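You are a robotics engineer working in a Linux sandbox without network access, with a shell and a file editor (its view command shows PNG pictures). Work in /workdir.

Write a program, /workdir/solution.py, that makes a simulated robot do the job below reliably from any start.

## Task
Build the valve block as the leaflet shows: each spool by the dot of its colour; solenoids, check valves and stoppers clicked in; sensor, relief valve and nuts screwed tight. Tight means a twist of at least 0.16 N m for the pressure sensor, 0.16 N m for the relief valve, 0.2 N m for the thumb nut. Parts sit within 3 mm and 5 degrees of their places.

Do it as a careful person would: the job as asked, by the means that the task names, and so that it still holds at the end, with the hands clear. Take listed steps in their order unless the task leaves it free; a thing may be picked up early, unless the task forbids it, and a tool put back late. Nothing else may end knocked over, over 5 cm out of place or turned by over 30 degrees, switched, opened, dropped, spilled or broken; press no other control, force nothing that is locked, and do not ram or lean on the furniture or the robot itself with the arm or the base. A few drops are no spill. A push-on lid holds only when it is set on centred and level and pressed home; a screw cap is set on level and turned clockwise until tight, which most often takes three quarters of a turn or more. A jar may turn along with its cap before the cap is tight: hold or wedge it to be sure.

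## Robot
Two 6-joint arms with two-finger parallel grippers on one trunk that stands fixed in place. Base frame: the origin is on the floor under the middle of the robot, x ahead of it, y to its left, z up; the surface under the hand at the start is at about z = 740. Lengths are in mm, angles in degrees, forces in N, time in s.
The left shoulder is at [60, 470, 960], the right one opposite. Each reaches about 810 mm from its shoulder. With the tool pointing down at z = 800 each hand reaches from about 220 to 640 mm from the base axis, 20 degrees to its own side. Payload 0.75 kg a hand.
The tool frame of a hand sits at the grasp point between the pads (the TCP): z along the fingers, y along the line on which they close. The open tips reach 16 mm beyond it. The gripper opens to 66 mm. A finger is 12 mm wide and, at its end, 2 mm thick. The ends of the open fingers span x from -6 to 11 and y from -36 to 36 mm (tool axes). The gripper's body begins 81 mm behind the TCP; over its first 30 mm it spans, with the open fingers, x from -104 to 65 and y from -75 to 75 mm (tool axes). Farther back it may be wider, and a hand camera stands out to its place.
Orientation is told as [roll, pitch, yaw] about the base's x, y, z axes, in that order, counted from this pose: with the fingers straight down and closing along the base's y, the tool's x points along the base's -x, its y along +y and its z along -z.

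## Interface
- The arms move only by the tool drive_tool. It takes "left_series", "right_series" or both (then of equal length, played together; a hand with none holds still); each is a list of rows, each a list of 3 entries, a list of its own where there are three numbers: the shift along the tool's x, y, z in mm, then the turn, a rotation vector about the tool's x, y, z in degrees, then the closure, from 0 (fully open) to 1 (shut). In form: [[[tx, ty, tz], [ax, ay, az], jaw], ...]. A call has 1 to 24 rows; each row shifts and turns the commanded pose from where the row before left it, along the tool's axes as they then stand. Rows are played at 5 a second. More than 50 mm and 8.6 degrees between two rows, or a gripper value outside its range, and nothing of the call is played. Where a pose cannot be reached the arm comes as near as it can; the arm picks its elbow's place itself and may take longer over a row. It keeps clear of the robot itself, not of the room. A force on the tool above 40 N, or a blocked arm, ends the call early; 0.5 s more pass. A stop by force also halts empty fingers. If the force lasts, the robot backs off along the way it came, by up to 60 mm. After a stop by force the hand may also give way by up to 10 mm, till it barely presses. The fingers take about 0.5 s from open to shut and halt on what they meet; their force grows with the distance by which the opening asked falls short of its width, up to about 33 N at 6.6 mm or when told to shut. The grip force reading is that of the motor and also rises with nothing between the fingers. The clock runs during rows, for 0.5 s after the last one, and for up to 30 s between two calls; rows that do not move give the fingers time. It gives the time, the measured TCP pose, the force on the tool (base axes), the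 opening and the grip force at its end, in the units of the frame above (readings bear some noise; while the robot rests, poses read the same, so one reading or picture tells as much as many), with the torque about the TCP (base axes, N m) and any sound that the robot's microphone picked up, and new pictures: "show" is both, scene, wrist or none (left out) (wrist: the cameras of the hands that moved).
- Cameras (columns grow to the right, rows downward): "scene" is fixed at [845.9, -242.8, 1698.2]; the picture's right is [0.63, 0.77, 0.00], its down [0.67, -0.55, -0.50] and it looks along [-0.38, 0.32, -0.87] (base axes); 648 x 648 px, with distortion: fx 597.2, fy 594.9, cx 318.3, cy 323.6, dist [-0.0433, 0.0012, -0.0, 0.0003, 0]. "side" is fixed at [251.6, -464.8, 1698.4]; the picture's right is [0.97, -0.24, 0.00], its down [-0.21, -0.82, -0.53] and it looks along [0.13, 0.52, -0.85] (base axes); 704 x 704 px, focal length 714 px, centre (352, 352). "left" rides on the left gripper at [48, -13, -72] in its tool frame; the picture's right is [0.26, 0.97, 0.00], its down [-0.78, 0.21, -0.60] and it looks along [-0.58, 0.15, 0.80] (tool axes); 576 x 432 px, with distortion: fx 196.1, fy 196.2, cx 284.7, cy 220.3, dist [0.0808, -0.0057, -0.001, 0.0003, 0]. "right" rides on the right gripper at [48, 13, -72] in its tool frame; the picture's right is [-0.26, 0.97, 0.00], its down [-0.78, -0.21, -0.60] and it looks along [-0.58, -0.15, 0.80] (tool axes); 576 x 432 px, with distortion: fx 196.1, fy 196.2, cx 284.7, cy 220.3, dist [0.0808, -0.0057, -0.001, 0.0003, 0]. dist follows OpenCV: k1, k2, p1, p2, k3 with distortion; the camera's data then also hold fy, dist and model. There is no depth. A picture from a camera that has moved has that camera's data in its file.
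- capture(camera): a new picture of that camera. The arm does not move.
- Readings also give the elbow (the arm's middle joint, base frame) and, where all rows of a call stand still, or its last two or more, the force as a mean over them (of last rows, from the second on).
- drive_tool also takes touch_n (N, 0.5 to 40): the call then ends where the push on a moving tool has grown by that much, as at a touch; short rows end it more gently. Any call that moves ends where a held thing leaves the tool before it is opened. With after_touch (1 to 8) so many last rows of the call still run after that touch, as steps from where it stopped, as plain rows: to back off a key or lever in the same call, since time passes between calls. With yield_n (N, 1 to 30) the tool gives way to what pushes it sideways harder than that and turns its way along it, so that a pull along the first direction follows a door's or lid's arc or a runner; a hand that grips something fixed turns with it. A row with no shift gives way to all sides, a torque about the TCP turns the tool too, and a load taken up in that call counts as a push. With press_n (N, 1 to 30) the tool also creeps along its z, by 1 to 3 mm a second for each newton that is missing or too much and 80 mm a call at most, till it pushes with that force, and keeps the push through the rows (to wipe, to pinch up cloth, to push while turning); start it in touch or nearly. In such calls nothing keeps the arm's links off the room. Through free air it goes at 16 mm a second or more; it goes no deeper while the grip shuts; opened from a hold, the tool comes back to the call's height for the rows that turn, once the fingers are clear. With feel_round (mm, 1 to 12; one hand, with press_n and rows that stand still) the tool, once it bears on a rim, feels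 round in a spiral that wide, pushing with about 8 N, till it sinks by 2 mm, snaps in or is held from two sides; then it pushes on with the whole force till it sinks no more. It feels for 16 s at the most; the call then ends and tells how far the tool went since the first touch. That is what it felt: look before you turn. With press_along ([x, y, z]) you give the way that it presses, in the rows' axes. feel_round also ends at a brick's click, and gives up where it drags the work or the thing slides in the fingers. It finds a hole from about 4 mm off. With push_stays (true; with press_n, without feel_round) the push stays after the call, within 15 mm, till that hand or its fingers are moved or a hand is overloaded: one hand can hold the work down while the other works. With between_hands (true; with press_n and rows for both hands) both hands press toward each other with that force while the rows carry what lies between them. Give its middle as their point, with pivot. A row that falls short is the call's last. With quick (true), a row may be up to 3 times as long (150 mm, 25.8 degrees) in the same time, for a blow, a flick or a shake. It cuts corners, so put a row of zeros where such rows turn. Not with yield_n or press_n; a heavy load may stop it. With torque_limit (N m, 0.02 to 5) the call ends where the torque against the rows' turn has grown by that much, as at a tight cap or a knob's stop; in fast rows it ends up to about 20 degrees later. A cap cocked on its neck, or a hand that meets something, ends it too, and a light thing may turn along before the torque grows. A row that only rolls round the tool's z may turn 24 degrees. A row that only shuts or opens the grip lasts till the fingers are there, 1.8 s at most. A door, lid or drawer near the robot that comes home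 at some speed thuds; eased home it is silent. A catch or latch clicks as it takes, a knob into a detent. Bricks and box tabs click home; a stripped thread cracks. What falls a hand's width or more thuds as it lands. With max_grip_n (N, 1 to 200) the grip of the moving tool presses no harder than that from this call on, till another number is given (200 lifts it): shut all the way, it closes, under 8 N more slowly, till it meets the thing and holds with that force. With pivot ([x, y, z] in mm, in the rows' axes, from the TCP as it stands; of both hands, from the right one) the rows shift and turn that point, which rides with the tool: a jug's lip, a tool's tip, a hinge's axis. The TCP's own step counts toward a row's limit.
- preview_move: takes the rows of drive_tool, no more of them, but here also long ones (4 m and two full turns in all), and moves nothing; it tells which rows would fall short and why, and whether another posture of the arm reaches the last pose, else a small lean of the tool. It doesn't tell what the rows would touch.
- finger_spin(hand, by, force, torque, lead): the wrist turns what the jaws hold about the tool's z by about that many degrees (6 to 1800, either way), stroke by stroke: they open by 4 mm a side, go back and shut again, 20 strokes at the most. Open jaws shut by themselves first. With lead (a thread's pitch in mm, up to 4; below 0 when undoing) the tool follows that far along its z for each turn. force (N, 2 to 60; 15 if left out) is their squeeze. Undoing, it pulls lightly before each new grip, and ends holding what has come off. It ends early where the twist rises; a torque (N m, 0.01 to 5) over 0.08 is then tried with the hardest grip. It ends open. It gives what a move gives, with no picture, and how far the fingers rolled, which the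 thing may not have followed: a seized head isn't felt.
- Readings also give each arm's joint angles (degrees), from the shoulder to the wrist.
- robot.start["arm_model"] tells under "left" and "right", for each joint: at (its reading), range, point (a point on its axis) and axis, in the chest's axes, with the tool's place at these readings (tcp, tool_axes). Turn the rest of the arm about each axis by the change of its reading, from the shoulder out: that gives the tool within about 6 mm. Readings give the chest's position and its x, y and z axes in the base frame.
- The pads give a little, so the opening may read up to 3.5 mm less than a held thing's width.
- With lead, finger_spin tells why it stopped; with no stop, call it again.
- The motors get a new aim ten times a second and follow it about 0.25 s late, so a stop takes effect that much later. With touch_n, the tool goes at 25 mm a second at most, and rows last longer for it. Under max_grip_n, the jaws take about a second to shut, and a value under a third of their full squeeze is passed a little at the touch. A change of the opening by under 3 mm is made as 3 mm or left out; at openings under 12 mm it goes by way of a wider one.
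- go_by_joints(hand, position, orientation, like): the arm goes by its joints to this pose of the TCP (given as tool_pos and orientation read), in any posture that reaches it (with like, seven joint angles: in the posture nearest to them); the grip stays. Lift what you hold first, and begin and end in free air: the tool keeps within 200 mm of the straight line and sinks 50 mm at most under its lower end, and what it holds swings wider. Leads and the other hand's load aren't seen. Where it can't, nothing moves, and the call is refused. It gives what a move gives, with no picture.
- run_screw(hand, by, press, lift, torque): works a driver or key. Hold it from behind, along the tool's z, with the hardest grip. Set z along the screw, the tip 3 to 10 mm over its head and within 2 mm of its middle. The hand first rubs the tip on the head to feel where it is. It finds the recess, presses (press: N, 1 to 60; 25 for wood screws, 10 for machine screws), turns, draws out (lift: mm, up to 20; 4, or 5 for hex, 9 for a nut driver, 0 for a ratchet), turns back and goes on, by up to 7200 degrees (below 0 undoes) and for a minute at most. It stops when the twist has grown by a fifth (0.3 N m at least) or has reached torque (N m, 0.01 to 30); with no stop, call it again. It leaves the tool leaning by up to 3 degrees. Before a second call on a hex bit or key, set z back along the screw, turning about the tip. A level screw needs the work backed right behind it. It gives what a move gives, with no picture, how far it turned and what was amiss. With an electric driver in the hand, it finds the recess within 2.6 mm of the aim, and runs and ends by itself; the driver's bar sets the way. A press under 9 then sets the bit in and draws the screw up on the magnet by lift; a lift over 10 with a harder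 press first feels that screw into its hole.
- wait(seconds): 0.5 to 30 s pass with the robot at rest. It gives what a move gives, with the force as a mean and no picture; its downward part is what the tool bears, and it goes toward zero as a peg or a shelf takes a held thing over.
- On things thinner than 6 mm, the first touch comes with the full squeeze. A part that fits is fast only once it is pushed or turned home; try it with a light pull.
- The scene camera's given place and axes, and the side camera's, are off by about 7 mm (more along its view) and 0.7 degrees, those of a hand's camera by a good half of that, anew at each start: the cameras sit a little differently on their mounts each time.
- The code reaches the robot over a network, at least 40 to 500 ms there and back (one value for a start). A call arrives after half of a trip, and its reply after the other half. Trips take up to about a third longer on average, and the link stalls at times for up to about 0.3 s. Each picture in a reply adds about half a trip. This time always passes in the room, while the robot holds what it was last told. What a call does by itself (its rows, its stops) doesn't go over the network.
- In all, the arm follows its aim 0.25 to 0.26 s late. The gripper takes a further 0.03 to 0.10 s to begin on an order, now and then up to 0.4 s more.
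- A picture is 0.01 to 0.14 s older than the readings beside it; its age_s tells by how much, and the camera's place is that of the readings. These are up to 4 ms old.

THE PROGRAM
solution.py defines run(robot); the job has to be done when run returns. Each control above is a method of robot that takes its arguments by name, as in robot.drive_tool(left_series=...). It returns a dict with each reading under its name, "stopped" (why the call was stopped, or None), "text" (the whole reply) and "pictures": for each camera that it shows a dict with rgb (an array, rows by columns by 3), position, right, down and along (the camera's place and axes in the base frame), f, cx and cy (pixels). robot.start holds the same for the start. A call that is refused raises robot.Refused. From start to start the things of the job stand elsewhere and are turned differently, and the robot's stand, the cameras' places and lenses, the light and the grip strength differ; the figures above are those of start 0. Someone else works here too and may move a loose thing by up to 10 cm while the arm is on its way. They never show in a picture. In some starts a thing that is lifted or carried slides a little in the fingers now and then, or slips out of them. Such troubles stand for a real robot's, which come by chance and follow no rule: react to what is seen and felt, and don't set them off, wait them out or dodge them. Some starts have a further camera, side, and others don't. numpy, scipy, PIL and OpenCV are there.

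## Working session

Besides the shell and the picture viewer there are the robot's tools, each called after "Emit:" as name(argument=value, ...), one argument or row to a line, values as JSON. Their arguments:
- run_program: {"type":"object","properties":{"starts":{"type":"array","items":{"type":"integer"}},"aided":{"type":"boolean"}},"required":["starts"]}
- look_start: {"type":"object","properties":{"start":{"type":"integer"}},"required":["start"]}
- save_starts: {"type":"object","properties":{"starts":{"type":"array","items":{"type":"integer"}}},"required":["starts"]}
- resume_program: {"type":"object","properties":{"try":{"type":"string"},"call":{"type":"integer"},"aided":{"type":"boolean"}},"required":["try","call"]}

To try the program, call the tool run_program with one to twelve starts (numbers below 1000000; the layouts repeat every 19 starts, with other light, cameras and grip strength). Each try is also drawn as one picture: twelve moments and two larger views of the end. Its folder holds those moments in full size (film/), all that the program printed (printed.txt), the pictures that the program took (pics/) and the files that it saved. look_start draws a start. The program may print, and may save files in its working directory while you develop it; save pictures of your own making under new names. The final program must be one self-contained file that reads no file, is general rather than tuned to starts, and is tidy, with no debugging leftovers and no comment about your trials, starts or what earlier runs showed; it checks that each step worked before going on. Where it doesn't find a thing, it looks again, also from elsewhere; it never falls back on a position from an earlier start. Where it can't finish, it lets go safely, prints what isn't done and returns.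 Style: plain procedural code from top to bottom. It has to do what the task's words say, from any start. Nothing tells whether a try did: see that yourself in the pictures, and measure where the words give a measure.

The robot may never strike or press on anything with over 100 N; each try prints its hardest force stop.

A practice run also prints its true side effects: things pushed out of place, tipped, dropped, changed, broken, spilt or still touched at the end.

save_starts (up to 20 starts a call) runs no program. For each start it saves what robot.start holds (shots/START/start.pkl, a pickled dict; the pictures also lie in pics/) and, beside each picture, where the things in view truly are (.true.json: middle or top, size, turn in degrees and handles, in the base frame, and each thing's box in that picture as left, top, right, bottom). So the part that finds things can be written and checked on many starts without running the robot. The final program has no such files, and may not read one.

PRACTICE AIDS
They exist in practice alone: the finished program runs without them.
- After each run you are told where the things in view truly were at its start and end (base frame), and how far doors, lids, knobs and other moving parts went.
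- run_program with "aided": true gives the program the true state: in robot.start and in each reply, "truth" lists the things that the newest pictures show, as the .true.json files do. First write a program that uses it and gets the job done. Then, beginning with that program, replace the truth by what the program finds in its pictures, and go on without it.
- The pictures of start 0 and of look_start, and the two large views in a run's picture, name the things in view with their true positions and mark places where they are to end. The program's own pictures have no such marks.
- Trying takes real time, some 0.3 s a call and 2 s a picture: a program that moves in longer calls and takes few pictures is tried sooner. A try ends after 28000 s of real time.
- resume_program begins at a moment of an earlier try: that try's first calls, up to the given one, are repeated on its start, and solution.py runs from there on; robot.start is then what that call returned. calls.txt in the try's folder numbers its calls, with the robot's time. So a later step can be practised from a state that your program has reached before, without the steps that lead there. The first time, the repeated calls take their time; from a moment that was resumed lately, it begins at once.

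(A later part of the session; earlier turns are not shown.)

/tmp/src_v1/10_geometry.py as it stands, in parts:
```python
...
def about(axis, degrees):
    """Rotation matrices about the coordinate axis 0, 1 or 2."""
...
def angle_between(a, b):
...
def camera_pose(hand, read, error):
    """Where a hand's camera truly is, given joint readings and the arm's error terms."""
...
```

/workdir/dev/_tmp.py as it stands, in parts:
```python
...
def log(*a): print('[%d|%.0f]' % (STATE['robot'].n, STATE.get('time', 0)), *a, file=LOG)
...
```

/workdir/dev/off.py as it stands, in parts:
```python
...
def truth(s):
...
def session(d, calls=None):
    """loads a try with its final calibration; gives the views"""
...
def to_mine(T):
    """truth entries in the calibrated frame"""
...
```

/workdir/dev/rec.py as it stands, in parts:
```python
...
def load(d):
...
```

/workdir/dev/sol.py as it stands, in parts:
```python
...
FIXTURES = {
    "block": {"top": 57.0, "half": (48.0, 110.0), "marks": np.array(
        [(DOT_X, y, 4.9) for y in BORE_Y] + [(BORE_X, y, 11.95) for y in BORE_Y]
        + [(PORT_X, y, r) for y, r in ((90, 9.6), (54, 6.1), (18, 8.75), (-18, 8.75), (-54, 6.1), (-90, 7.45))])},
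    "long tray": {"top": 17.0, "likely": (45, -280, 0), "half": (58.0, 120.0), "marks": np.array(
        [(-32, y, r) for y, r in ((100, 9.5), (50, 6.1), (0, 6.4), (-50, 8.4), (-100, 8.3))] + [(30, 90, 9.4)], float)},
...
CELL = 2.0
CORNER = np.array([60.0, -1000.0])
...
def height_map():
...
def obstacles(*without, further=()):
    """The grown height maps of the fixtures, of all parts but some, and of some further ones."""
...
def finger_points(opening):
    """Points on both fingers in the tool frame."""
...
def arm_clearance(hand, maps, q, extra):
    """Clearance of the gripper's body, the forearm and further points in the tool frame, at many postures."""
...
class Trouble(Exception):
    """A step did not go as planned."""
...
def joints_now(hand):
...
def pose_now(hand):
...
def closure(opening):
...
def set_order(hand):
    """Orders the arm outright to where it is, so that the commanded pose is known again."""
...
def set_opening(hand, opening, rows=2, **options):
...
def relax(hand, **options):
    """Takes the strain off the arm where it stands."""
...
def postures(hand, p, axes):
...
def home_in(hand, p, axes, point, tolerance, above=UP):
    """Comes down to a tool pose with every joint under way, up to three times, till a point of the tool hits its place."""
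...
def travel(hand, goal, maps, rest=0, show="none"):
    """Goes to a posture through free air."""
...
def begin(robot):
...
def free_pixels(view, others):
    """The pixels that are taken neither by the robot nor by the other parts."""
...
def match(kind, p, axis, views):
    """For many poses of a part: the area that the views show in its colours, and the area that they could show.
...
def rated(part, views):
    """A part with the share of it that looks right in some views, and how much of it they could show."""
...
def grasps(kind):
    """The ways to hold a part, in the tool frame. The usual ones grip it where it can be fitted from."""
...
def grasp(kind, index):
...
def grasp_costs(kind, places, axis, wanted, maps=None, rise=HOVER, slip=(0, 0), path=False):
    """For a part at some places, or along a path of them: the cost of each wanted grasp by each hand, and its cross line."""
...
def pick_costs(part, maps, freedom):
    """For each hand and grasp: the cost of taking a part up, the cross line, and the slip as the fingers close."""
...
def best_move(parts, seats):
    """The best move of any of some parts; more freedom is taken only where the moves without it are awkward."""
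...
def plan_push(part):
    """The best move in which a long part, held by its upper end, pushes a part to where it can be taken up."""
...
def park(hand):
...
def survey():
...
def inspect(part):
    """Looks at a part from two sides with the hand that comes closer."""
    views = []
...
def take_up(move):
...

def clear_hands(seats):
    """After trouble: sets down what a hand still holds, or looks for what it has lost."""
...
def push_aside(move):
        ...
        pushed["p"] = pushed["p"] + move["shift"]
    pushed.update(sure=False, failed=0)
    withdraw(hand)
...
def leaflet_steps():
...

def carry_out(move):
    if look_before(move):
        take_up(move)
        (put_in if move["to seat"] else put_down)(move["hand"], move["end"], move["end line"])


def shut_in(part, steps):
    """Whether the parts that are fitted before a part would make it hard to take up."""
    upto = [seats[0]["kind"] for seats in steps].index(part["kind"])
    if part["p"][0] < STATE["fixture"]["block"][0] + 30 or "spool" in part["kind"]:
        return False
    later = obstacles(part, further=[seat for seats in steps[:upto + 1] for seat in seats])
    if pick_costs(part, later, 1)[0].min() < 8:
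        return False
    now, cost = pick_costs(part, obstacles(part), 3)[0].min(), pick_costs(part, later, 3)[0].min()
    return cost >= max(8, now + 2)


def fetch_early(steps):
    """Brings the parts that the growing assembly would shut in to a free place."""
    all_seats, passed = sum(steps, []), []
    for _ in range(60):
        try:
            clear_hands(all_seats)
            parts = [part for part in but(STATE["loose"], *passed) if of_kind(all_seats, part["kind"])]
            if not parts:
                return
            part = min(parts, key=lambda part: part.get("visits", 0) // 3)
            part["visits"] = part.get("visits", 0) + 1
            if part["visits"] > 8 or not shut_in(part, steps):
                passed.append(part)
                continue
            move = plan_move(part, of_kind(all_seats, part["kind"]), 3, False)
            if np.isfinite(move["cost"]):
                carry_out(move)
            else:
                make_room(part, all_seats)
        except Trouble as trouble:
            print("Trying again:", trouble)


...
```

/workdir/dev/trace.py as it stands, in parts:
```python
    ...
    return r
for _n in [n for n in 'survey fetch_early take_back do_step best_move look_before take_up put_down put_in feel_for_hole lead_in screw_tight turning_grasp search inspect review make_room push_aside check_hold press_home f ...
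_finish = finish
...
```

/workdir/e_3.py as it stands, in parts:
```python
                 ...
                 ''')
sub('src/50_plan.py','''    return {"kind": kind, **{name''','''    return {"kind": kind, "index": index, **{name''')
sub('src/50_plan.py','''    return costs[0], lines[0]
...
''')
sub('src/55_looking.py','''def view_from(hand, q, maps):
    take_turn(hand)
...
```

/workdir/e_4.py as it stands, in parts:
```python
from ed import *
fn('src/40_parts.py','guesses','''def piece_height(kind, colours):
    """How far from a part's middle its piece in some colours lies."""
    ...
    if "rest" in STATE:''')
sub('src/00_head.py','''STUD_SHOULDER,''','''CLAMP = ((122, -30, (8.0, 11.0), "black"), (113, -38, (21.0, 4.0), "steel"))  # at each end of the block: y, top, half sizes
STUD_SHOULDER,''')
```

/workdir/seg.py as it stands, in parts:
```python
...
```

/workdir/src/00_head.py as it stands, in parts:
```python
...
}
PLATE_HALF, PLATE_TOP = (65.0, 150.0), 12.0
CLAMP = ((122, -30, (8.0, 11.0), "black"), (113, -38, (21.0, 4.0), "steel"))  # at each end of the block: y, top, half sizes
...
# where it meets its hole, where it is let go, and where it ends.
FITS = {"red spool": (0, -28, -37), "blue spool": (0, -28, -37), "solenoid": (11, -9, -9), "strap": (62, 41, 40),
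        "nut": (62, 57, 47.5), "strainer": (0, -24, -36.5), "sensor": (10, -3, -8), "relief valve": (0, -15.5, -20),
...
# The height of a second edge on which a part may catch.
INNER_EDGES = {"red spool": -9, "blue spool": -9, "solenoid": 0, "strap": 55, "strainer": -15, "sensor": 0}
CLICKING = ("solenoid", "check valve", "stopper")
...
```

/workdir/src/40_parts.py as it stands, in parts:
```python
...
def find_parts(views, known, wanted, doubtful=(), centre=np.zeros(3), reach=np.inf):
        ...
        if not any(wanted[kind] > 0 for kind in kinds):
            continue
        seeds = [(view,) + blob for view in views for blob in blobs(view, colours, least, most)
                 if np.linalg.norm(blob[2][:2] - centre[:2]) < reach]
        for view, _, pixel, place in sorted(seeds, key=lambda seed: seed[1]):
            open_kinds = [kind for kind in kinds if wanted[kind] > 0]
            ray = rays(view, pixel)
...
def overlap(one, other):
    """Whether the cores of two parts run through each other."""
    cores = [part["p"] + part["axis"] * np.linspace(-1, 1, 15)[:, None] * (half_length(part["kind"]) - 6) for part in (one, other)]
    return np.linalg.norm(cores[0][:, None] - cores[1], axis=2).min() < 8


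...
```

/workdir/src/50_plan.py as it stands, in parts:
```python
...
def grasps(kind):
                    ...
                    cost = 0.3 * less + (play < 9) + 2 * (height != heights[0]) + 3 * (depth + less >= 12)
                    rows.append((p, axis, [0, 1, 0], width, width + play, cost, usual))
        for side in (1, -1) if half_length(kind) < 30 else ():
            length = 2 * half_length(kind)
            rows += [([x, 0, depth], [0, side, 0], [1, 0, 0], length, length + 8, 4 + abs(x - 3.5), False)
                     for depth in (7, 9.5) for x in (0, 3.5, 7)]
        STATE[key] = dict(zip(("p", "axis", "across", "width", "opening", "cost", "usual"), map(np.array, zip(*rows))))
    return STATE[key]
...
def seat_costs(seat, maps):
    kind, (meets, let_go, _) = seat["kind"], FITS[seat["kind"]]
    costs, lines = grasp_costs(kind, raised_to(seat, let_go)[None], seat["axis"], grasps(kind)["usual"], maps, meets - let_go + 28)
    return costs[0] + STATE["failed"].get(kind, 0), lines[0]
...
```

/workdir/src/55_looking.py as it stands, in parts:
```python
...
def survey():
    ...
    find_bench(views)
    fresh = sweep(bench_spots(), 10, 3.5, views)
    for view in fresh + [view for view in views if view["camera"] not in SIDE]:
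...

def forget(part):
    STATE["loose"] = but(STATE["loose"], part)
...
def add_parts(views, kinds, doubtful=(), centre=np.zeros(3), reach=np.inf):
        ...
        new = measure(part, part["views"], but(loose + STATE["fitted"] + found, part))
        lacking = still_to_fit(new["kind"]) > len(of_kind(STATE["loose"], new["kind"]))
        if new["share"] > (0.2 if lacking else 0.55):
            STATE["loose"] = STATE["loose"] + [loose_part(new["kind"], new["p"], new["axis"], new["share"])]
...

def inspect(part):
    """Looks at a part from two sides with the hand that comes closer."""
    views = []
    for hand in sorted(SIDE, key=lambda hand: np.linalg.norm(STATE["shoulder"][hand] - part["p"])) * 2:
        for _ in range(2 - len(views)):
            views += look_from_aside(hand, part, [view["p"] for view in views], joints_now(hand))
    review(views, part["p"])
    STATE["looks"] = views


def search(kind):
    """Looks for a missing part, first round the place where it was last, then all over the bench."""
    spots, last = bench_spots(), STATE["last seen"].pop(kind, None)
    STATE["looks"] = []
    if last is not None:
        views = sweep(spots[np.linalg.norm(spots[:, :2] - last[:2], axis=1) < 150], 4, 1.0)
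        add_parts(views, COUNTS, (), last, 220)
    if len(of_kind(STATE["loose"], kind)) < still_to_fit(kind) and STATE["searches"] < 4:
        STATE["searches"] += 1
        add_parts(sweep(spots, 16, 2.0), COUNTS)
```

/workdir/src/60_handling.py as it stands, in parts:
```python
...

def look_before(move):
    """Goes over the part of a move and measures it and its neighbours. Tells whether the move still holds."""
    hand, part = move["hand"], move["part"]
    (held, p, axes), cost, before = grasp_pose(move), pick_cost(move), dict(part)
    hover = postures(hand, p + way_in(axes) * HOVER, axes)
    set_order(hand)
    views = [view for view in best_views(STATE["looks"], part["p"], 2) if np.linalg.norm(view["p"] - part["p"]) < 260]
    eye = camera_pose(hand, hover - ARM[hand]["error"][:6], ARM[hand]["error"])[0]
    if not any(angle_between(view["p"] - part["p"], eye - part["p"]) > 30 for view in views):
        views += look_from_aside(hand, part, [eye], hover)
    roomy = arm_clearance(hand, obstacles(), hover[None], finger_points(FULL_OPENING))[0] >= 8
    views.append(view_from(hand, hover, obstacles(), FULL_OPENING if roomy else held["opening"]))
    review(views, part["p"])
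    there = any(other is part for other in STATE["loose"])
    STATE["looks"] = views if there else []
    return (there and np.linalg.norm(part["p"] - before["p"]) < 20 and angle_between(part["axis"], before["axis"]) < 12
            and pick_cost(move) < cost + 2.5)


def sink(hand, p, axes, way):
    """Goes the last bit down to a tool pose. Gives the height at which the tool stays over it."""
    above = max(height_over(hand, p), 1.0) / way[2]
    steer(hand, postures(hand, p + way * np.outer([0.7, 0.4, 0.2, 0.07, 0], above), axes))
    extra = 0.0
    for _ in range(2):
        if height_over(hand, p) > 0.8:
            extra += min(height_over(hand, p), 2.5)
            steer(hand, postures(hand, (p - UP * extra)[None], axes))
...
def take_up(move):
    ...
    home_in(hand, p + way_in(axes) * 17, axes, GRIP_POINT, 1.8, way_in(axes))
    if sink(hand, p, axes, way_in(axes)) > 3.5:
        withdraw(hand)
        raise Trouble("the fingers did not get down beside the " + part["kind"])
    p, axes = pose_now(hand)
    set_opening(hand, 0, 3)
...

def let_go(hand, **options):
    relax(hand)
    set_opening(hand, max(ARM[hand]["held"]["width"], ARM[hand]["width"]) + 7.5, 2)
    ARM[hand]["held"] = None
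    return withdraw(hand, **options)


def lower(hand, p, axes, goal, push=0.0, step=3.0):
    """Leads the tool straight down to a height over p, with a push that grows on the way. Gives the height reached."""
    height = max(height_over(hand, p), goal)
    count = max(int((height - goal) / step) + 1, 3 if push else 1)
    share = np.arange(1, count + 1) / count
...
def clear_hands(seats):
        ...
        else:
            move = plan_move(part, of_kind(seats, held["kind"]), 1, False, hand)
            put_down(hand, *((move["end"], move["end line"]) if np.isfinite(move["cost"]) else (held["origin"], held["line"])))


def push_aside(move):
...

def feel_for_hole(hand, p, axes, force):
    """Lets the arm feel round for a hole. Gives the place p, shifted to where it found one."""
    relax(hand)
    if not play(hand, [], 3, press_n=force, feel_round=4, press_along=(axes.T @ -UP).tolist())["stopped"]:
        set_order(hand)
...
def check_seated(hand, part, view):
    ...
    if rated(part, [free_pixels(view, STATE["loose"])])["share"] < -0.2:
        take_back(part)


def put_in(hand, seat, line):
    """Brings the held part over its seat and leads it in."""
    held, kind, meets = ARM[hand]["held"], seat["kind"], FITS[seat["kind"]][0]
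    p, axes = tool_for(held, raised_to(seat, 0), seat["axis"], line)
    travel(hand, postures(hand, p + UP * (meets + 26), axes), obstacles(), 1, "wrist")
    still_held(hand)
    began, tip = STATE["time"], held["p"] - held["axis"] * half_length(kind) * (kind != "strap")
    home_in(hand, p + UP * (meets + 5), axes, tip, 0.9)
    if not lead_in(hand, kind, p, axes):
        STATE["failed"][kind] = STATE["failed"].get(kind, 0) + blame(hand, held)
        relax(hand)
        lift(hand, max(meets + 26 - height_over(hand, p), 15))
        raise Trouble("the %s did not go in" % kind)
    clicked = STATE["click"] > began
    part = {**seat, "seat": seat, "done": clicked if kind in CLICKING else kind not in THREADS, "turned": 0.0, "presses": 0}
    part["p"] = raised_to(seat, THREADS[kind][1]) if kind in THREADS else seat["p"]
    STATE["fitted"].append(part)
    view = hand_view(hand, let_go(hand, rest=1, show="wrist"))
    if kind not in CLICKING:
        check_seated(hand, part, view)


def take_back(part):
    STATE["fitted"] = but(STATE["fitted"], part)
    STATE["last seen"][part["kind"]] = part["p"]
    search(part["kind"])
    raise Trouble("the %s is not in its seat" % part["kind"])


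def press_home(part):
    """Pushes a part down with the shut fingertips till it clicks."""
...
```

View /workdir/v/pl.png

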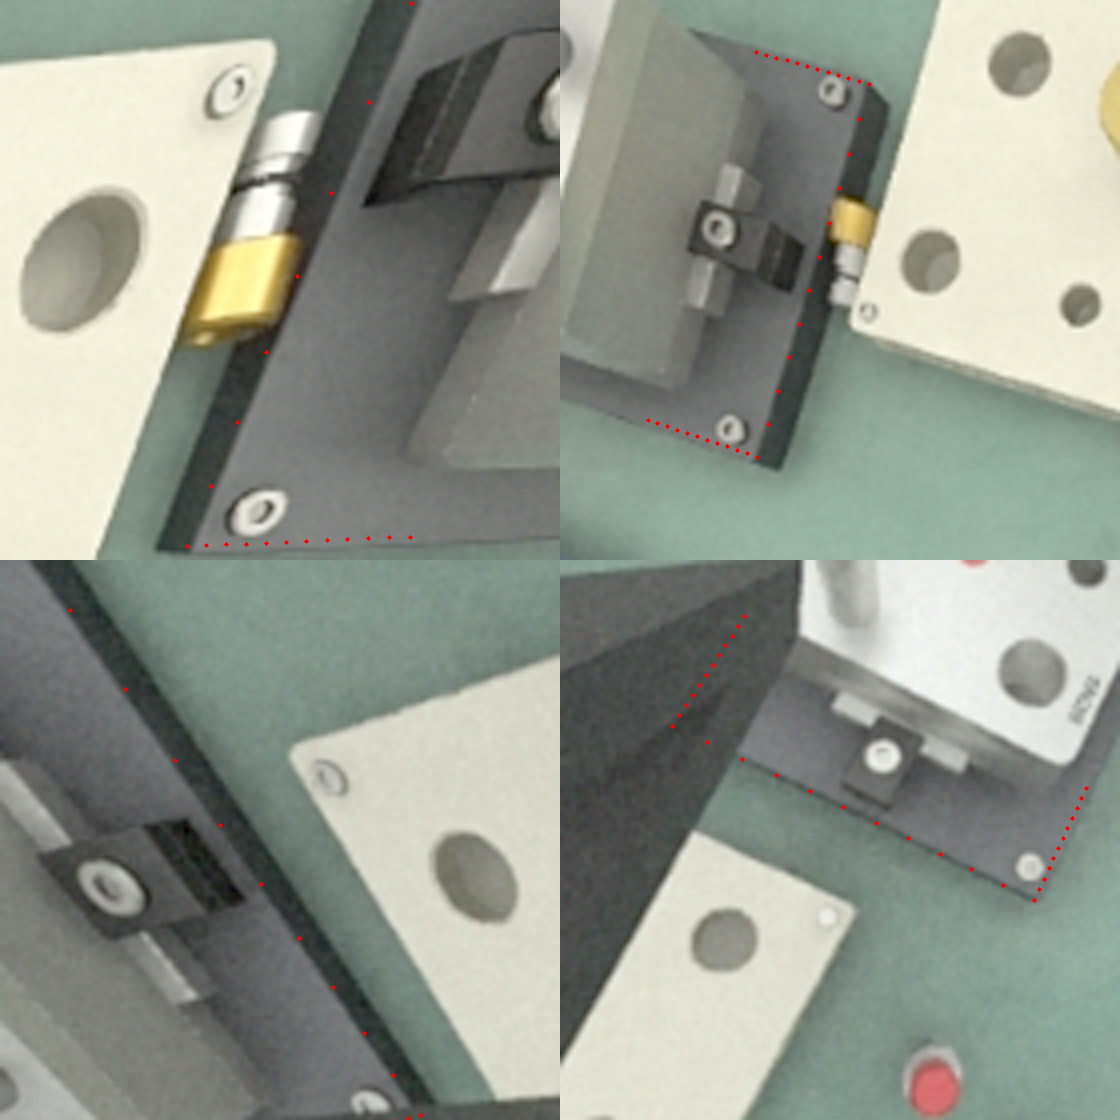

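```bash
cd /workdir && mkdir -p bak && cp -r src bak/src_a && cat > e_5.py <<'E'
from ed import *
H,P,L,A,M,Q='src/00_head.py','src/50_plan.py','src/55_looking.py','src/60_handling.py','src/70_main.py','src/40_parts.py'
sub(H,'(65.0, 150.0), 12.0','(60.5, 140.5), 12.0')
sub(H,'"red spool": (0, -28, -37), "blue spool": (0, -28, -37)','"red spool": (-9, -28, -37), "blue spool": (-9, -28, -37)')
sub(H,'{"red spool": -9, "blue spool": -9, "solenoid": 0,','{"solenoid": 0,')
sub(P,'maps, meets - let_go + 28)','maps, max(meets, 0) - let_go + 28)')
sub(P,'rows.append((p, axis, [0, 1, 0], width, width + play, cost, usual))','rows.append((p, axis, [0, 1, 0], depth + less, width, width + play, cost, usual))')
sub(P,'[1, 0, 0], length, length + 8,','[1, 0, 0], depth, length, length + 8,')
sub(P,'("p", "axis", "across", "width", "opening", "cost", "usual")','("p", "axis", "across", "depth", "width", "opening", "cost", "usual")')
sub(Q,'.min() < 8\n','.min() < (16 if "strap" in (one["kind"], other["kind"]) else 8)\n')
sub(Q,'np.linspace(-1, 1, 15)[:, None] * (half_length','np.linspace(-1, 1, 25)[:, None] * (half_length')

sub(L,'fresh = sweep(bench_spots(), 10, 3.5, views)','fresh = sweep(bench_spots(), 14, 2.0, views)')
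sub(L,'''def forget(part):''','''def lacking(kind):
    return len(of_kind(STATE["loose"], kind)) < still_to_fit(kind)


def is_loose(part):
    return any(other is part for other in STATE["loose"])


def forget(part):''')
sub(L,'''        lacking = still_to_fit(new["kind"]) > len(of_kind(STATE["loose"], new["kind"]))
        if new["share"] > (0.2 if lacking else 0.55):''','''        if new["seen"] > 0.25 and new["share"] > (0.2 if lacking(new["kind"]) else 0.55):''')
fn(L,'review','''
def review(views, target):
    """Brings a loose part and its neighbours up to date from close views. The part is forgotten unless they show it."""
    doubtful, dropped, centre, reach = [], [], target["p"], 75.0
    for part in sorted(STATE["loose"], key=lambda part: np.linalg.norm(part["p"] - centre)):
        near = best_views(views, part["p"], 4)
        if part is not target and (np.linalg.norm(part["p"][:2] - centre[:2]) > reach or not near):
            continue
        new = measure(part, near, but(STATE["loose"] + STATE["fitted"], part)) if near else {"seen": 0.0}
        if new["seen"] > 0.25 and new["share"] > 0.4:
            if len(near) > 1 or part is target:
                part.update(p=new["p"], axis=new["axis"], share=new["share"], sure=True)
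        elif new["seen"] > 0.25 or part is target:
            forget(part)
            dropped.append(part)
            doubtful += [new] * int(new["seen"] > 0.25)
    known = list(STATE["loose"])
    add_parts(views, COUNTS, doubtful, centre, reach + 90 * bool(dropped))
    for new in but(STATE["loose"], *known):
        for old in of_kind(dropped, new["kind"]):
            if np.linalg.norm(old["p"] - new["p"]) < 15 and is_loose(new) and not is_loose(old):
                old.update(new, sure=old is target or len(best_views(views, new["p"], 2)) > 1)
                STATE["loose"] = but(STATE["loose"], new) + [old]
''')
fn(L,'inspect','''
def inspect(part):
    """Looks at a part from two sides with the hand that comes closer, and searches for it if it isn't there."""
    views = []
    for hand in sorted(list(SIDE) * 3, key=lambda hand: np.linalg.norm(STATE["shoulder"][hand] - part["p"])):
        if len(best_views(views, part["p"], 2)) < 2:
            views += look_from_aside(hand, part, [view["p"] for view in views], joints_now(hand))
    review(views, part)
    STATE["looks"] = views
    if not is_loose(part) and lacking(part["kind"]):
        search(part["kind"])
''')
fn(L,'search','''
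def search(kind):
    """Looks for a missing part, first round the place where it was last, then all over the bench."""
    spots, last = bench_spots(), STATE["last seen"].pop(kind, None)
    STATE["looks"] = []
    if last is not None:
        views = sweep(spots[np.linalg.norm(spots[:, :2] - last[:2], axis=1) < 150], 5, 0.7)
        add_parts(views, COUNTS, (), last, 220)
    if lacking(kind) and STATE["searches"] < 8:
        STATE["searches"] += 1
        views, unsure = sweep(spots, 20, 1.5), [part for part in STATE["loose"] if not part["sure"] and part["kind"] != "strap"]
        STATE["loose"] = but(STATE["loose"], *unsure)
        add_parts(views, COUNTS)
        for part in unsure:
            if lacking(part["kind"]) and not any(overlap(part, other) for other in STATE["loose"]):
                STATE["loose"] = STATE["loose"] + [part]
''')

fn(A,'look_before','''
def look_before(move):
    """Goes over the part of a move and measures it and its neighbours. Tells whether the move still holds."""
    hand, part = move["hand"], move["part"]
    (held, p, axes), cost, before = grasp_pose(move), pick_cost(move), dict(part)
    hover = postures(hand, p + way_in(axes) * HOVER, axes)
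    set_order(hand)
    eye = camera_pose(hand, hover - ARM[hand]["error"][:6], ARM[hand]["error"])[0]
    views = [view for view in best_views(STATE["looks"], part["p"], 3)
             if np.linalg.norm(view["p"] - part["p"]) < 260 and angle_between(view["p"] - part["p"], eye - part["p"]) > 30][:1]
    views = views or look_from_aside(hand, part, [eye], hover)
    roomy = arm_clearance(hand, obstacles(), hover[None], finger_points(FULL_OPENING))[0] >= 8
    opening = FULL_OPENING if roomy else held["opening"]
    views.append(view_from(hand, hover, obstacles(), opening))
    if len(best_views(views, part["p"], 2)) < 2:
        views += look_from_aside(hand, part, [view["p"] for view in views], hover)
        ARM[hand]["jaw"] = closure(opening)
        travel(hand, hover, obstacles())
    review(views, part)
    STATE["looks"] = views if is_loose(part) else []
    return (is_loose(part) and np.linalg.norm(part["p"] - before["p"]) < 20 and angle_between(part["axis"], before["axis"]) < 12
            and pick_cost(move) < cost + 2.5)
''')
sub(A,'''        if height_over(hand, p) > 0.8:
''','''        if height_over(hand, p) > 0.8 and ARM[hand]["force"][2] < 8:
''')
sub(A,'''    if sink(hand, p, axes, way_in(axes)) > 3.5:
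        withdraw(hand)
        raise Trouble("the fingers did not get down beside the " + part["kind"])
''','''    short = sink(hand, p, axes, way_in(axes))
    if short > np.clip(13 - held["depth"], 3.5, 5.5):
        withdraw(hand)
        raise Trouble("the fingers did not get down beside the " + part["kind"])
    if short > 1.5 and ARM[hand]["force"][2] > 5:
        relax(hand)
''')
fn(A,'let_go','''
def let_go(hand, **options):
    """Opens the fingers as far as there is room for them and takes them away."""
    width = max(ARM[hand]["held"]["width"], ARM[hand]["width"])
    relax(hand)
    set_opening(hand, width + 7.5, 2)
    if width + 2 < ARM[hand]["width"] < width + 5.5:
        set_opening(hand, ARM[hand]["width"] - 1, 2)
    ARM[hand]["held"] = None
    return withdraw(hand, **options)
''')
sub(A,'''        else:
            move = plan_move(part, of_kind(seats, held["kind"]), 1, False, hand)
            put_down(hand, *((move["end"], move["end line"]) if np.isfinite(move["cost"]) else (held["origin"], held["line"])))
''','''            continue
        held["tries"] = held.get("tries", int(held.get("slipped", False))) + 1
        move = plan_move(part, of_kind(seats, held["kind"]), 1, False, hand) if held["tries"] % 2 else {"cost": np.inf}
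        put_down(hand, *((move["end"], move["end line"]) if np.isfinite(move["cost"]) else (held["origin"], held["line"])))
''')
sub(A,'''held["tries"] = held.get("tries", int(held.get("slipped", False))) + 1''','''held["tries"] = held.get("tries", int(np.linalg.norm(part["p"] - held["origin"]["p"]) < HOVER + 15)) + 1''')
fn(A,'lead_in','''
def gets_past(hand, p, axes, depth):
    """Lowers the held part, with a light push if need be. Tells whether it gets down to a height over p, or clicks."""
    began = STATE["time"]
    return any(lower(hand, p, axes, depth - 1, push) < depth + 2 or STATE["click"] > began for push in (0, 5))


def find_hole(hand, kind, p, axes):
    """Comes down on a hole, and then on places round it, till the held part enters. Gives that place, or None."""
    held, (meets, release, _) = ARM[hand]["held"], FITS[kind]
    tip = held["p"] - held["axis"] * half_length(kind) * (kind != "strap")
    for k in [0] + list(range(14)):
        place = p + about(2, 137.5 * k)[0] * 1.15 * np.sqrt(k)
        home_in(hand, place + UP * (meets + 5), axes, tip, 0.9)
        if height_over(hand, p) > max(meets, 0) + 12 or ARM[hand]["width"] < 2.5:
            break
        if gets_past(hand, place, axes, max(meets - 5, release)):
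            return place
    return None


def push_till_click(hand, kind, p, axes, began):
    """Pushes the held part home. Tells whether it clicked, or else stands in its hole so that it may be let go."""
    release = FITS[kind][1]
    for push in (8, 16, 22, 27):
        if STATE["click"] <= began and ARM[hand]["width"] > 2.5:
            if lower(hand, p, axes, max(release - 2, height_over(hand, p) - (14 if push < 10 else 4)), push, 4) > -3.5:
                return STATE["click"] > began
    return STATE["click"] > began or height_over(hand, p) > release - 2 or kind in STATE["failed"]


def lead_in(hand, kind, p, axes):
    """Leads the held part from over its hole down to where it is let go. Tells whether it got far enough."""
    release, began = FITS[kind][1], STATE["time"]
    p = find_hole(hand, kind, p, axes)
    if p is None:
        return False
    if kind in INNER_EDGES and STATE["click"] <= began:
        depth = max(INNER_EDGES[kind] - 5, release)
        if not gets_past(hand, p, axes, depth):
            p = feel_for_hole(hand, p, axes)
            if height_over(hand, p) > depth + 2.5 and STATE["click"] <= began:
                return False
    if kind in CLICKING:
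        return push_till_click(hand, kind, p, axes, began)
    for push in (0, 4, 8):
        if height_over(hand, p) > release + 1.5:
            lower(hand, p, axes, max(release - 0.5, height_over(hand, p) - 14), push, 5)
    if height_over(hand, p) > release + 4:
        p = feel_for_hole(hand, p, axes)
    if height_over(hand, p) < release - 3:
        lower(hand, p, axes, release)
    return height_over(hand, p) < release + 4
''')
sub(A,'def feel_for_hole(hand, p, axes, force):','def feel_for_hole(hand, p, axes):')
sub(A,'press_n=force','press_n=10')
fn(A,'put_in','''
def put_in(hand, seat, line):
    """Brings the held part over its seat and leads it in."""
    held, kind, hover = ARM[hand]["held"], seat["kind"], max(FITS[seat["kind"]][0], 0) + 26
    p, axes = tool_for(held, raised_to(seat, 0), seat["axis"], line)
    travel(hand, postures(hand, p + UP * hover, axes), obstacles(), 1, "wrist")
    still_held(hand)
    began = STATE["time"]
    if not lead_in(hand, kind, p, axes) or ARM[hand]["width"] < 2.5:
        STATE["failed"][kind] = STATE["failed"].get(kind, 0) + blame(hand, held)
        seat["failures"] = seat.get("failures", 0) + 1
        relax(hand)
        lift(hand, max(hover - height_over(hand, p), 15))
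        raise Trouble("the %s did not go in" % kind)
    clicked = STATE["click"] > began
    part = {**seat, "seat": seat, "done": clicked if kind in CLICKING else kind not in THREADS, "turned": 0.0, "presses": 0}
    part["p"] = raised_to(seat, THREADS[kind][1]) if kind in THREADS else seat["p"]
    STATE["fitted"].append(part)
    view = hand_view(hand, let_go(hand, rest=1, show="wrist"))
    if kind not in CLICKING:
        check_seated(hand, part, view)
''')
fn(A,'take_back','''
def take_back(part):
    """Counts a part as loose again and finds out where it is."""
    loose = loose_part(part["kind"], part["p"], part["axis"])
    STATE["fitted"], STATE["loose"] = but(STATE["fitted"], part), STATE["loose"] + [loose]
    inspect(loose)
    raise Trouble("the %s is not in its seat" % part["kind"])
''')
E
python3 e_5.py; sed -n 1,400p src/35_bench.py | grep -n "def " ; sed -n 8,19p src/10_geometry.py
```

```text
3:def bench_grid(step):
9:def balance_colours(views):
24:def likelihoods(view):
41:def box_points(pose, half):
48:def leaflet_points(pose, local):
52:def fixture_depth(view):
66:def evidence(view):
97:def mat_pixels(view):
103:def find_bench(views):
119:    def score(poses):
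def about(axis, degrees):
    """Rotation matrices about the coordinate axis 0, 1 or 2."""
    a = np.radians(np.asarray(degrees, float))
    i, j = (axis + 1) % 3, (axis + 2) % 3
    m = np.zeros(a.shape + (3, 3))
    m[..., axis, axis] = 1
    m[..., i, i] = m[..., j, j] = np.cos(a)
    m[..., j, i] = np.sin(a)
    m[..., i, j] = -np.sin(a)
    return m
```

```bash
cd /workdir && cat > e_6.py <<'E'
from ed import *
H,P,L,A,M,Q='src/00_head.py','src/50_plan.py','src/55_looking.py','src/60_handling.py','src/70_main.py','src/40_parts.py'
sub(A,'''        seat["failures"] = seat.get("failures", 0) + 1\n''','')
sub(L,'''    STATE["looks"] = views
    if not is_loose(part) and lacking(part["kind"]):
        search(part["kind"])
''','''    STATE["looks"] = views if is_loose(part) else []
''')
sub(L,'with the hand that comes closer, and searches for it if it isn\'t there.','with the hand that comes closer.')
sub(L,'''def lacking(kind):''','''def seats_of(kind):
    return of_kind(STATE["seats"], kind)


def empty(seats):
    return but(seats, *[part["seat"] for part in STATE["fitted"]])


def lacking(kind):''')
sub(L,'''        add_parts(views, COUNTS, (), last, 220)
''','''        for seat in empty(seats_of(kind)) if FITS[kind][1] < -20 else ():
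            near = [free_pixels(view, STATE["loose"] + STATE["fitted"]) for view in best_views(views, seat["p"] + UP * 20, 4)]
            if len(near) > 1 and lacking(kind) and min(rated(seat, [view])["share"] for view in near) > 0.3:
                STATE["fitted"].append({**seat, "seat": seat, "done": True})
        add_parts(views, COUNTS, (), last, 220)
''')
sub(L,'"""Looks for a missing part, first round the place where it was last, then all over the bench."""','''"""Looks for a missing part round the place where it was last, also in the holes there, and then all over the bench."""''')
fn(A,'clear_hands','''
def clear_hands():
    """Sets down what a hand still holds, or notes where it has lost it. Failing that, a part goes back to where it lay."""
    for hand, arm in ARM.items():
        held, (p, axes) = arm["held"], pose_now(hand)
        if held is None:
            continue
        part = {"kind": held["kind"], "p": p + axes @ held["p"], "axis": axes @ held["axis"]}
        if arm["width"] < 2.5:
            arm["held"], STATE["last seen"][held["kind"]] = None, part["p"]
            withdraw(hand)
            continue
        held["tries"] = held.get("tries", int(np.linalg.norm(part["p"] - held["origin"]["p"]) < HOVER + 15)) + 1
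        move = plan_move(part, seats_of(held["kind"]), 1, False, hand) if held["tries"] % 2 else {"cost": np.inf}
        put_down(hand, *((move["end"], move["end line"]) if np.isfinite(move["cost"]) else (held["origin"], held["line"])))
''')
sub(A,'pushed.update(sure=False, failed=0)','pushed.update(sure=False, failed=0, pushed=True)')
s=open(M).read(); i=s.index('def carry_out')
open(M,'w').write(s[:i]+'''def carry_out(move):
    if look_before(move):
        take_up(move)
        (put_in if move["to seat"] else put_down)(move["hand"], move["end"], move["end line"])


def catch_up():
    """Empties the hands and finds out where the parts are that were pushed or lost."""
    clear_hands()
    for part in STATE["loose"]:
        if part.pop("pushed", False) and is_loose(part):
            inspect(part)
    for kind in COUNTS:
        if lacking(kind) and (kind in STATE["last seen"] or not STATE["searches"]):
            search(kind)


def off_block(part):
    """How far a part lies beside the block; below zero on top of it."""
    block = STATE["fixture"]["block"]
    return (np.abs((part["p"] - block[:3]) @ about(2, block[3]))[:2] - FIXTURES["block"]["half"]).max()


def make_room(part):
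    """For a part that can't be taken up: moves a neighbour out of the way, or else the part itself."""
    if not part["sure"]:
        return inspect(part)
    for other in sorted(but(STATE["loose"], part), key=lambda other: np.linalg.norm(other["p"] - part["p"]))[:4]:
        if np.isfinite(pick_costs(part, obstacles(part, other), 3)[0].min()):
            move = plan_move(other, seats_of(other["kind"]), 3, False)
            if np.isfinite(move["cost"]):
                return carry_out(move)
    move = plan_push(part)
    if not np.isfinite(move["cost"]):
        part["sure"] = False
        raise Trouble("the %s can't be got at" % part["kind"])
    if look_before(move):
        push_aside(move)


def set_aside(part):
    """Does the next thing that brings a part to a free place on the mat."""
    part["set aside"] = part.get("set aside", 0) + 1
    move = plan_move(part, seats_of(part["kind"]), 3, False)
    if np.isfinite(move["cost"]):
        carry_out(move)
    else:
        make_room(part)


def shut_in(part, steps):
    """Whether the parts that are fitted before a part would make it hard to take up."""
    upto = [seats[0]["kind"] for seats in steps].index(part["kind"])
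    if part["p"][0] < STATE["fixture"]["block"][0] + 30 and off_block(part) > 70 or "spool" in part["kind"]:
        return False
    later = obstacles(part, further=[seat for seats in steps[:upto + 1] for seat in seats])
    if pick_costs(part, later, 1)[0].min() < 8:
        return False
    now, cost = pick_costs(part, obstacles(part), 3)[0].min(), pick_costs(part, later, 3)[0].min()
    return cost >= max(8, now + 2)


def fetch_early(steps):
    """Brings the parts that the growing assembly would shut in to a free place."""
    passed = []
    for _ in range(80):
        try:
            catch_up()
            parts = but(STATE["loose"], *passed)
            if not parts:
                return
            part = min(parts, key=lambda part: part.get("set aside", 0) // 3)
            if part.get("set aside", 0) < 8 and shut_in(part, steps):
                set_aside(part)
            else:
                passed.append(part)
        except Trouble as trouble:
            print("Trying again:", trouble)


def advance(seats):
    """Does the next thing that brings a part nearer to one of some empty seats. What lies on the block goes first."""
    kind = seats[0]["kind"]
    strays = [part for part in STATE["loose"] if off_block(part) < 0 and part.get("set aside", 0) < 6]
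    parts = of_kind(STATE["loose"], kind)
    if strays:
        return set_aside(strays[0])
    if not parts:
        return search(kind)
    move = best_move(parts, seats)
    if np.isfinite(move["cost"]):
        carry_out(move)
    else:
        make_room(min(parts, key=lambda part: part["sure"]))


def do_step(seats):
    """Fills some seats, with a limited number of attempts. Tells whether that worked."""
    for _ in range(16 + 8 * len(seats)):
        try:
            catch_up()
            begun = [part for part in STATE["fitted"] if not part["done"]]
            if begun:
                (screw_tight if begun[0]["kind"] in THREADS else press_home)(begun[0])
            elif empty(seats):
                advance(empty(seats))
            else:
                return True
        except Trouble as trouble:
            print("Trying again:", trouble)
    return False


def finish():
    """Sets down what is still held and takes the hands away."""
    for _ in range(4):
        try:
            clear_hands()
            for hand in SIDE:
                park(hand)
            return
        except Trouble as trouble:
            print("Trying again:", trouble)


def run(robot):
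    begin(robot)
    try:
        survey()
    except Trouble as trouble:
        print("Nothing is fitted:", trouble)
        return
    steps = leaflet_steps()
    STATE["seats"] = sum(steps, [])
    fetch_early(steps)
    for seats in steps:
        if not do_step(seats):
            break
    finish()
    left = but(STATE["seats"], *[part["seat"] for part in STATE["fitted"] if part["done"]])
    print("Not done: " + ", ".join(seat["kind"] for seat in left) if left else "The valve block is built.")
''')
sub('dev/trace.py','feel_for_hole lead_in','feel_for_hole find_hole lead_in set_aside')
E
python3 e_6.py; python3 build.py; python3 -m pyflakes dev/sol.py 2>&1 | head; cat t44.py; cat t39.py | head -40
```

```text
python3.13: No module named pyflakes
from dev.off import *
import sol
def prepare(s):
    V,L=session(f'runs/006_start{s}'); V=V[4:]; STATE.update(gain={},loose=[],fitted=[],failed={},random=np.random.default_rng(0),counts=dict(COUNTS),time=0)
    if s==7: STATE['fixture']['short tray'][:3]=on_fixture('block',[45,275,-40])
    STATE['heights']=height_map(); balance_colours(V); find_bench(V); return V,L
def show(m):
    g=grasp(m['part']['kind'],m['grasp']); beta=np.degrees(np.arctan2(g['axis'][0],-g['axis'][2]))
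    return '%s@%s %s%s%s%s %.0f/%.0f%s'%(g['kind'][:4],m['part']['p'][:2].round().astype(int).tolist(),m['hand'][0],'E' if g['axis'][1] else '%.0f'%beta,'' if g['usual'] else '*',str(m['slip']) if m['slip'].any() else '',pick_cost(m),m['cost'],'' if m['to seat'] else '>')
out=[]
def carry(m):
    if m['cost']>14 or not m['to seat'] and pick_cost(m)>6: out.append(show(m))
    STATE['loose']=but(STATE['loose'],m['part'])
    if m['to seat']: STATE['fitted'].append(dict(m['end'],seat=m['end'],done=True))
    else: STATE['loose'].append(dict(m['end'],sure=True,share=.6))
def push(m):
    part=m['pushed']; g=grasp(m['part']['kind'],m['grasp']); A=tool_for(g,m['path'][0],m['end axis'],m['end line'])[1]
    out.append('PUSH %s %s by %s with %s %s z%s cost %.1f'%(part['kind'],part['p'].round(),m['shift'].round(),m['hand'],m['part']['kind'],np.append(A[:,2],m['end axis'][2]).round(2),m['cost'])); part['p']=part['p']+m['shift']
sol.look_before=lambda m: True
def insp(p): p['sure']=True; out.append('insp')
sol.inspect=insp
sol.carry_out=carry; sol.push_aside=push; sol.search=lambda k: None; sol.print=lambda *a: None
for s in map(int,sys.argv[1:]):
    V,L=prepare(s); P=pickle.load(open(f'runs/006_start{s}/parts.pkl','rb'))
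    T=to_mine(truth_parts(L)); Q=[]
    for t in T:
        if t['kind'] not in COUNTS: continue
        c=[p for p in P if p['kind']==t['kind'] and np.linalg.norm(t['p']-p['p'])<20]
        if t['tilt']<3 and t['kind']!='strap': a=UP
        elif t['tilt']>177: a=-UP
        elif c: a=unit(c[0]['axis']*[1,1,abs(t['tilt']-90)>3 and t['kind']!='strap'])
        else: continue
        Q.append(dict(kind=t['kind'],p=c[0]['p']*[1,1,0]+UP*(t['centre'][2]+.3) if c else t['p'],axis=a))
    Q+=[p for p in P if p['kind'] in('sensor','relief valve') and not any(q['kind']==p['kind'] for q in Q) and p['p'][0]<800]
    STATE['loose']=[dict(q,sure=True) for q in Q]
    st=[p for p in P if p['kind']=='strap'][0]; STATE['rest']=np.append(st['p']-UP*4,STATE['fixture']['block'][3]); STATE['heights']=height_map()
    STATE['dots']=dict(zip(BORE_Y,['red spool','blue spool']*2)); out.clear(); t0=time.time()
    for a in ARM.values(): a['held']=None
    steps=leaflet_steps(); al=sum(steps,[]); fetch_early(steps); out.append('//')
    for seats in steps:
        n=len(of_kind(STATE['loose'],seats[0]['kind']))
        for k in range(8):
            empty=but(seats,*[p['seat'] for p in STATE['fitted']])
            if not empty or not of_kind(STATE['loose'],seats[0]['kind']): break
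            try: advance(empty,al)
            except Trouble: break
    print(s,'%.0fs'%(time.time()-t0),len(STATE['fitted']),len(Q),' | '.join(out))
from cl import *
import sys
kind=sys.argv[1]; run=sys.argv[2]; rng=np.random.default_rng(0); R=[]
for s in map(int,sys.argv[3].split(',')):
    last=None
    for v,t in close_views(run,s,kind,260,lambda n,t: not n.get('held') and t['p'][2]<775):
        if last is not None and last[1]['centre']==t['centre'] and 0<v['n']-last[0]['n']<=4 and angle_between(v['p']-t['p'],last[0]['p']-t['p'])>15:
            others=[p for p in v['note']['loose']+v['note']['fitted'] if np.linalg.norm(p['p']-t['p'])>14]
            mine=[p for p in v['note']['loose'] if p['kind']==kind and np.linalg.norm(p['p']-t['p'])<14]
            if mine and len(best_views([v,last[0]],t['p'],4))==2:
                t0=time.time(); r=measure(mine[0],[last[0],v],others)
                tl=angle_between(r['axis'],UP); R.append((t['tilt'],tl-t['tilt'],r['share'],*(r['p']-t['p'])))
                if len(sys.argv)>4 or abs(tl-t['tilt'])>4: print(s,v['n'],t['tilt'],'tilt %.0f yaw %.0f sh %.2f'%(tl,np.degrees(np.arctan2(r['axis'][1],r['axis'][0])),r['share']),r['p']-t['p'],'h %.2f'%hollowness(r,r['views']) if kind=='stopper' else '','%.2fs'%(time.time()-t0))
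        last=(v,t)
R=np.array(R); print(len(R),'share',np.percentile(R[:,2],[0,10,50]),'tilt err',np.percentile(np.abs(R[:,1]),[50,90,100]),'pos mean',R[:,3:].mean(0),'sd',R[:,3:].std(0))
```

```bash
cd /workdir && cat > t59.py <<'E'
import sys,re; sys.path.insert(0,'dev')
from off import *
import sol
def show(m):
    g=grasp(m['part']['kind'],m['grasp']); beta=np.degrees(np.arctan2(g['axis'][0],-g['axis'][2]))
    return '%s@%s %s%s%s%s %.0f/%.0f%s'%(g['kind'][:4],m['part']['p'][:2].round().astype(int).tolist(),m['hand'][0],'E' if g['axis'][1] else '%.0f'%beta,'' if g['usual'] else '*',str(m['slip']) if m['slip'].any() else '',pick_cost(m),m['cost'],'' if m['to seat'] else '>')
out=[]
def carry(m):
    if m['cost']>16 and m['to seat'] or pick_cost(m)>7 or '//' not in out: out.append(show(m))
    STATE['loose']=but(STATE['loose'],m['part'])
    if m['to seat']: STATE['fitted'].append(dict(m['end'],seat=m['end'],done=True))
    else: STATE['loose'].append(dict(m['end'],sure=True,share=.6))
def push(m):
    part=m['pushed']; out.append('PUSH %s %s by %s with %s %s cost %.1f'%(part['kind'],part['p'].round(),m['shift'].round(),m['hand'],m['part']['kind'],m['cost'])); part['p']=part['p']+m['shift']
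sol.look_before=lambda m: True
def insp(p): p['sure']=True; out.append('insp')
sol.inspect=insp
sol.carry_out=carry; sol.push_aside=push; sol.search=lambda k: None; sol.print=lambda *a: None
def one(d):
    s=int(d.split('start')[1]); n=max(int(re.match(r'\[(\d+)',l).group(1)) for l in open(d+'/log.txt') if ' rss ' in l and 'END' not in l)
    f=d+'/found.pkl'; V,L=session(d,[] if os.path.exists(f) else range(1,n+1)); STATE['loose']=[]; STATE['fitted']=[]; STATE['heights']=height_map()
    if not os.path.exists(f):
        V=[v for v in V if any(x["camera"]==v["camera"] for x in STATE["sightings"])]
        add_parts(V,['strap'])
        for v in V: v.pop('evidence',None)
        add_parts(V,COUNTS); pickle.dump(STATE['loose'],open(f,'wb'))
    STATE['loose']=[dict(q,sure=True) for q in pickle.load(open(f,'rb'))]; n=len(STATE['loose']); out.clear(); t0=time.time()
    for a in ARM.values(): a['held']=None
    steps=leaflet_steps(); STATE['seats']=sum(steps,[]); fetch_early(steps); out.append('//')
    for seats in steps: do_step(seats)
    print(s,'%.0fs'%(time.time()-t0),len(STATE['fitted']),n,' | '.join(out),flush=True)
if __name__=='__main__':
    from multiprocessing import Pool
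    D=[d for a in sys.argv[1:] for d in sorted(glob.glob('runs/'+a))]
    with Pool(2) as P: P.map(one,D,1)
E
timeout 570 python3 t59.py '021_*' '022_*'
```

```text
12 11s 18 18 //
0 10s 18 18 stop@[547, 54] l-23 3/12> | //
16 10s 18 18 //
13 14s 18 18 //
6 10s 18 18 //
2 15s 18 18 sole@[553, -38] r60* 3/19> | // | sens@[528, -150] r45 10/15
1 11s 18 18 sole@[607, 25] l-120*[15  0] 10/38> | //
10 19s 18 18 sens@[538, -87] rE* 3/21> | //
11 10s 18 18 // | sole@[294, 360] l60 4/18 | sens@[520, -41] r128 9/27> | chec@[299, -161] r60 6/16
14 11s 18 18 // | reli@[571, 61] l60 9/15
15 15s 18 18 // | stop@[465, -150] r-82*[-43   0] 10/36>
3 17s 18 18 stop@[643, 35] l-53*[  0 -21] 11/34> | // | stop@[587, 41] r-53 11/25
4 17s 18 18 // | sole@[298, 240] l60 8/15 | sole@[528, 83] r45 14/19
17 82s 17 18 insp | insp | insp | insp | // | insp | insp | insp | insp | insp | insp | insp | insp | insp | insp | insp | insp | insp | insp | insp
5 24s 18 18 chec@[423, 32] lE* 5/22> | // | sens@[573, 13] l60 9/13 | stop@[260, 133] l60 7/11
8 17s 18 18 //
7 30s 18 18 PUSH solenoid [616. -10. 754.] by [ 0. 65.  0.] with right relief valve cost 18.2 | //
9 17s 18 18 // | sole@[613, 258] l-75* 10/30>
```

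```bash
cd /workdir && cat > t60.py <<'E'
import sys,re; sys.path.insert(0,'dev')
from off import *
d='runs/022_start17'; V,L=session(d,[]); STATE['fitted']=[]; STATE['heights']=height_map()
STATE['loose']=[dict(q,sure=True) for q in pickle.load(open(d+'/found.pkl','rb'))]
for p in STATE['loose']:
    if abs(p['p'][1]+250)<70: print(p)
print(STATE['fixture'])
print([ (t['p'],t['tilt'],t['yaw']) for t in to_mine(truth(17)) if t['kind']=='check valve'])
part=min(STATE['loose'],key=lambda p:np.linalg.norm(p['p'][:2]-[455,-250]))
H=obstacles(part)[...,0]; i,j=((part['p'][:2]-CORNER)/CELL).round().astype(int)
print((H[i-14:i+15:2,j-8:j+9]-740).astype(int))
T=grasps('check valve')
for maps in (None,obstacles(part)):
    c=grasp_costs('check valve',part['p'][None],part['axis'],T['axis'][:,1]!=0,maps)[0][0]; print(c[:,T['axis'][:,1]!=0])
E
python3 t60.py; python3 seg.py 022 17 'check valve 45' 0 0:12
```

```text
{'kind': 'relief valve', 'p': array([ 577.62, -299.22,  750.49]), 'axis': array([0.86, 0.51, 0.09]), 'share': np.float64(0.58902755504229), 'sure': True}
{'kind': 'stopper', 'p': array([ 303.19, -280.12,  749.56]), 'axis': array([-0.28, -0.94, -0.18]), 'share': np.float64(0.54849500168019), 'sure': True}
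{'kind': 'check valve', 'p': array([ 454.47, -247.91,  748.36]), 'axis': array([ 0.99, -0.16,  0.  ]), 'share': np.float64(0.4657420204999963), 'sure': True}
{'kind': 'sensor', 'p': array([ 572.1 , -191.81,  752.78]), 'axis': array([-0.84,  0.55,  0.01]), 'share': np.float64(0.594131211508747), 'sure': True}
{'block': array([445.38, -99.44, 796.54,   0.21]), 'short tray': array([489.23, 175.55, 756.35,   0.23]), 'long tray': array([ 491.24, -377.58,  754.9 ,    0.11])}
[(array([ 455.94, -249.4 ,  747.54]), 80, -131.0), (array([ 568.38, -369.99,  747.54]), 90, 41.0)]
[[ 0  0  0  0  0  0  0  0  0  0  0  0 12 12 12 12 12]
 [ 0  0  0  0  0  0  0  0  0  0  0  0  0 12 12 12 12]
 [14 14 14 14  0  0  0  0  0  0  0  0  0 12 12 12 12]
 [14 14 14 14  0  0  0  0  0  0  0  0  0 12 12 12 26]
 [14 14 14 14  0  0  0  0  0  0  0  0  0 12 12 12 26]
 [14 14 14 14  0  0  0  0  0  0  0  0  0 12 12 12 26]
 [14 14 14 14  0  0  0  0  0  0  0  0  0 12 12 12 26]
 [14 14 14 14  0  0  0  0  0  0  0  0  0 12 12 12 12]
 [14 14 14 14  0  0  0  0  0  0  0  0  0 12 12 12 12]
 [14 14 14 14  0  0  0  0  0  0  0  0  0 12 12 12 12]
 [14 14 14 14  0  0  0  0  0  0  0  0  0 12 12 12 12]
 [14 14 14 14  0  0  0  0  0  0  0  0  0 12 12 12 12]
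 [14 14 14 14  0  0  0  0  0  0  0  0  0 12 12 12 12]
 [14 14 14 14  0  0  0  0  0  0  0  0  0 12 12 12 12]
 [14 14 14 14  0  0  0  0  0  0  0  0  0 12 12 12 12]]
[[ inf  inf  inf  inf  inf  inf  inf  inf  inf  inf  inf  inf]
 [4.28 2.53 4.28 4.28 2.53 4.28 3.97 2.22 3.97 3.97 2.22 3.97]]
[[inf inf inf inf inf inf inf inf inf inf inf inf]
 [inf inf inf inf inf inf inf inf inf inf inf inf]]
[32|181] loose <check valve 454,-249,752 t82 y6 sh0.34>

[486|1180] best_move [<check valve 454,-249,752 t82 y6 sh0.34> <check valve 568,-370,748 t90 y-141 sh0.27>] [<check valve 417,-46,794 t0 y0> <check valve 418,-154,794 t0 

[500|1211] best_move [<check valve 454,-249,752 t82 y6 sh0.34> <check valve 388,-470,748 t90 y0 sh0.60>] [<check valve 417,-46,794 t0 y0> <check valve 418,-154,794 t0 y0>

[517|1245] best_move [<check valve 454,-249,752 t82 y6 sh0.34>] [<check valve 417,-46,794 t0 y0>]

[517|1245] make_room <check valve 454,-249,752 t82 y6 sh0.34> [18]

[517|1245] inspect <check valve 454,-249,752 t82 y6 sh0.34>

[519|1252] measure <check valve 456,-249,745 t78 y-0 sh0.40 sn0.68> 2 e 0.3,-0.6,2.5 t80 y-131

[519|1252] measure <check valve 456,-249,746 t80 y-2 sh0.46 sn0.66> 2 e 0.4,-0.7,1.8 t80 y-131

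[519|1252] best_move [<check valve 456,-249,746 t80 y-2 sh0.46>] [<check valve 417,-46,794 t0 y0>]

[519|1252] make_room <check valve 456,-249,746 t80 y-2 sh0.46> [18]

[519|1252] inspect <check valve 456,-249,746 t80 y-2 sh0.46>

[521|1261] measure <check valve 456,-249,748 t78 y-2 sh0.50 sn0.71> 2 e 0.3,-0.5,-0.0 t80 y-131
```

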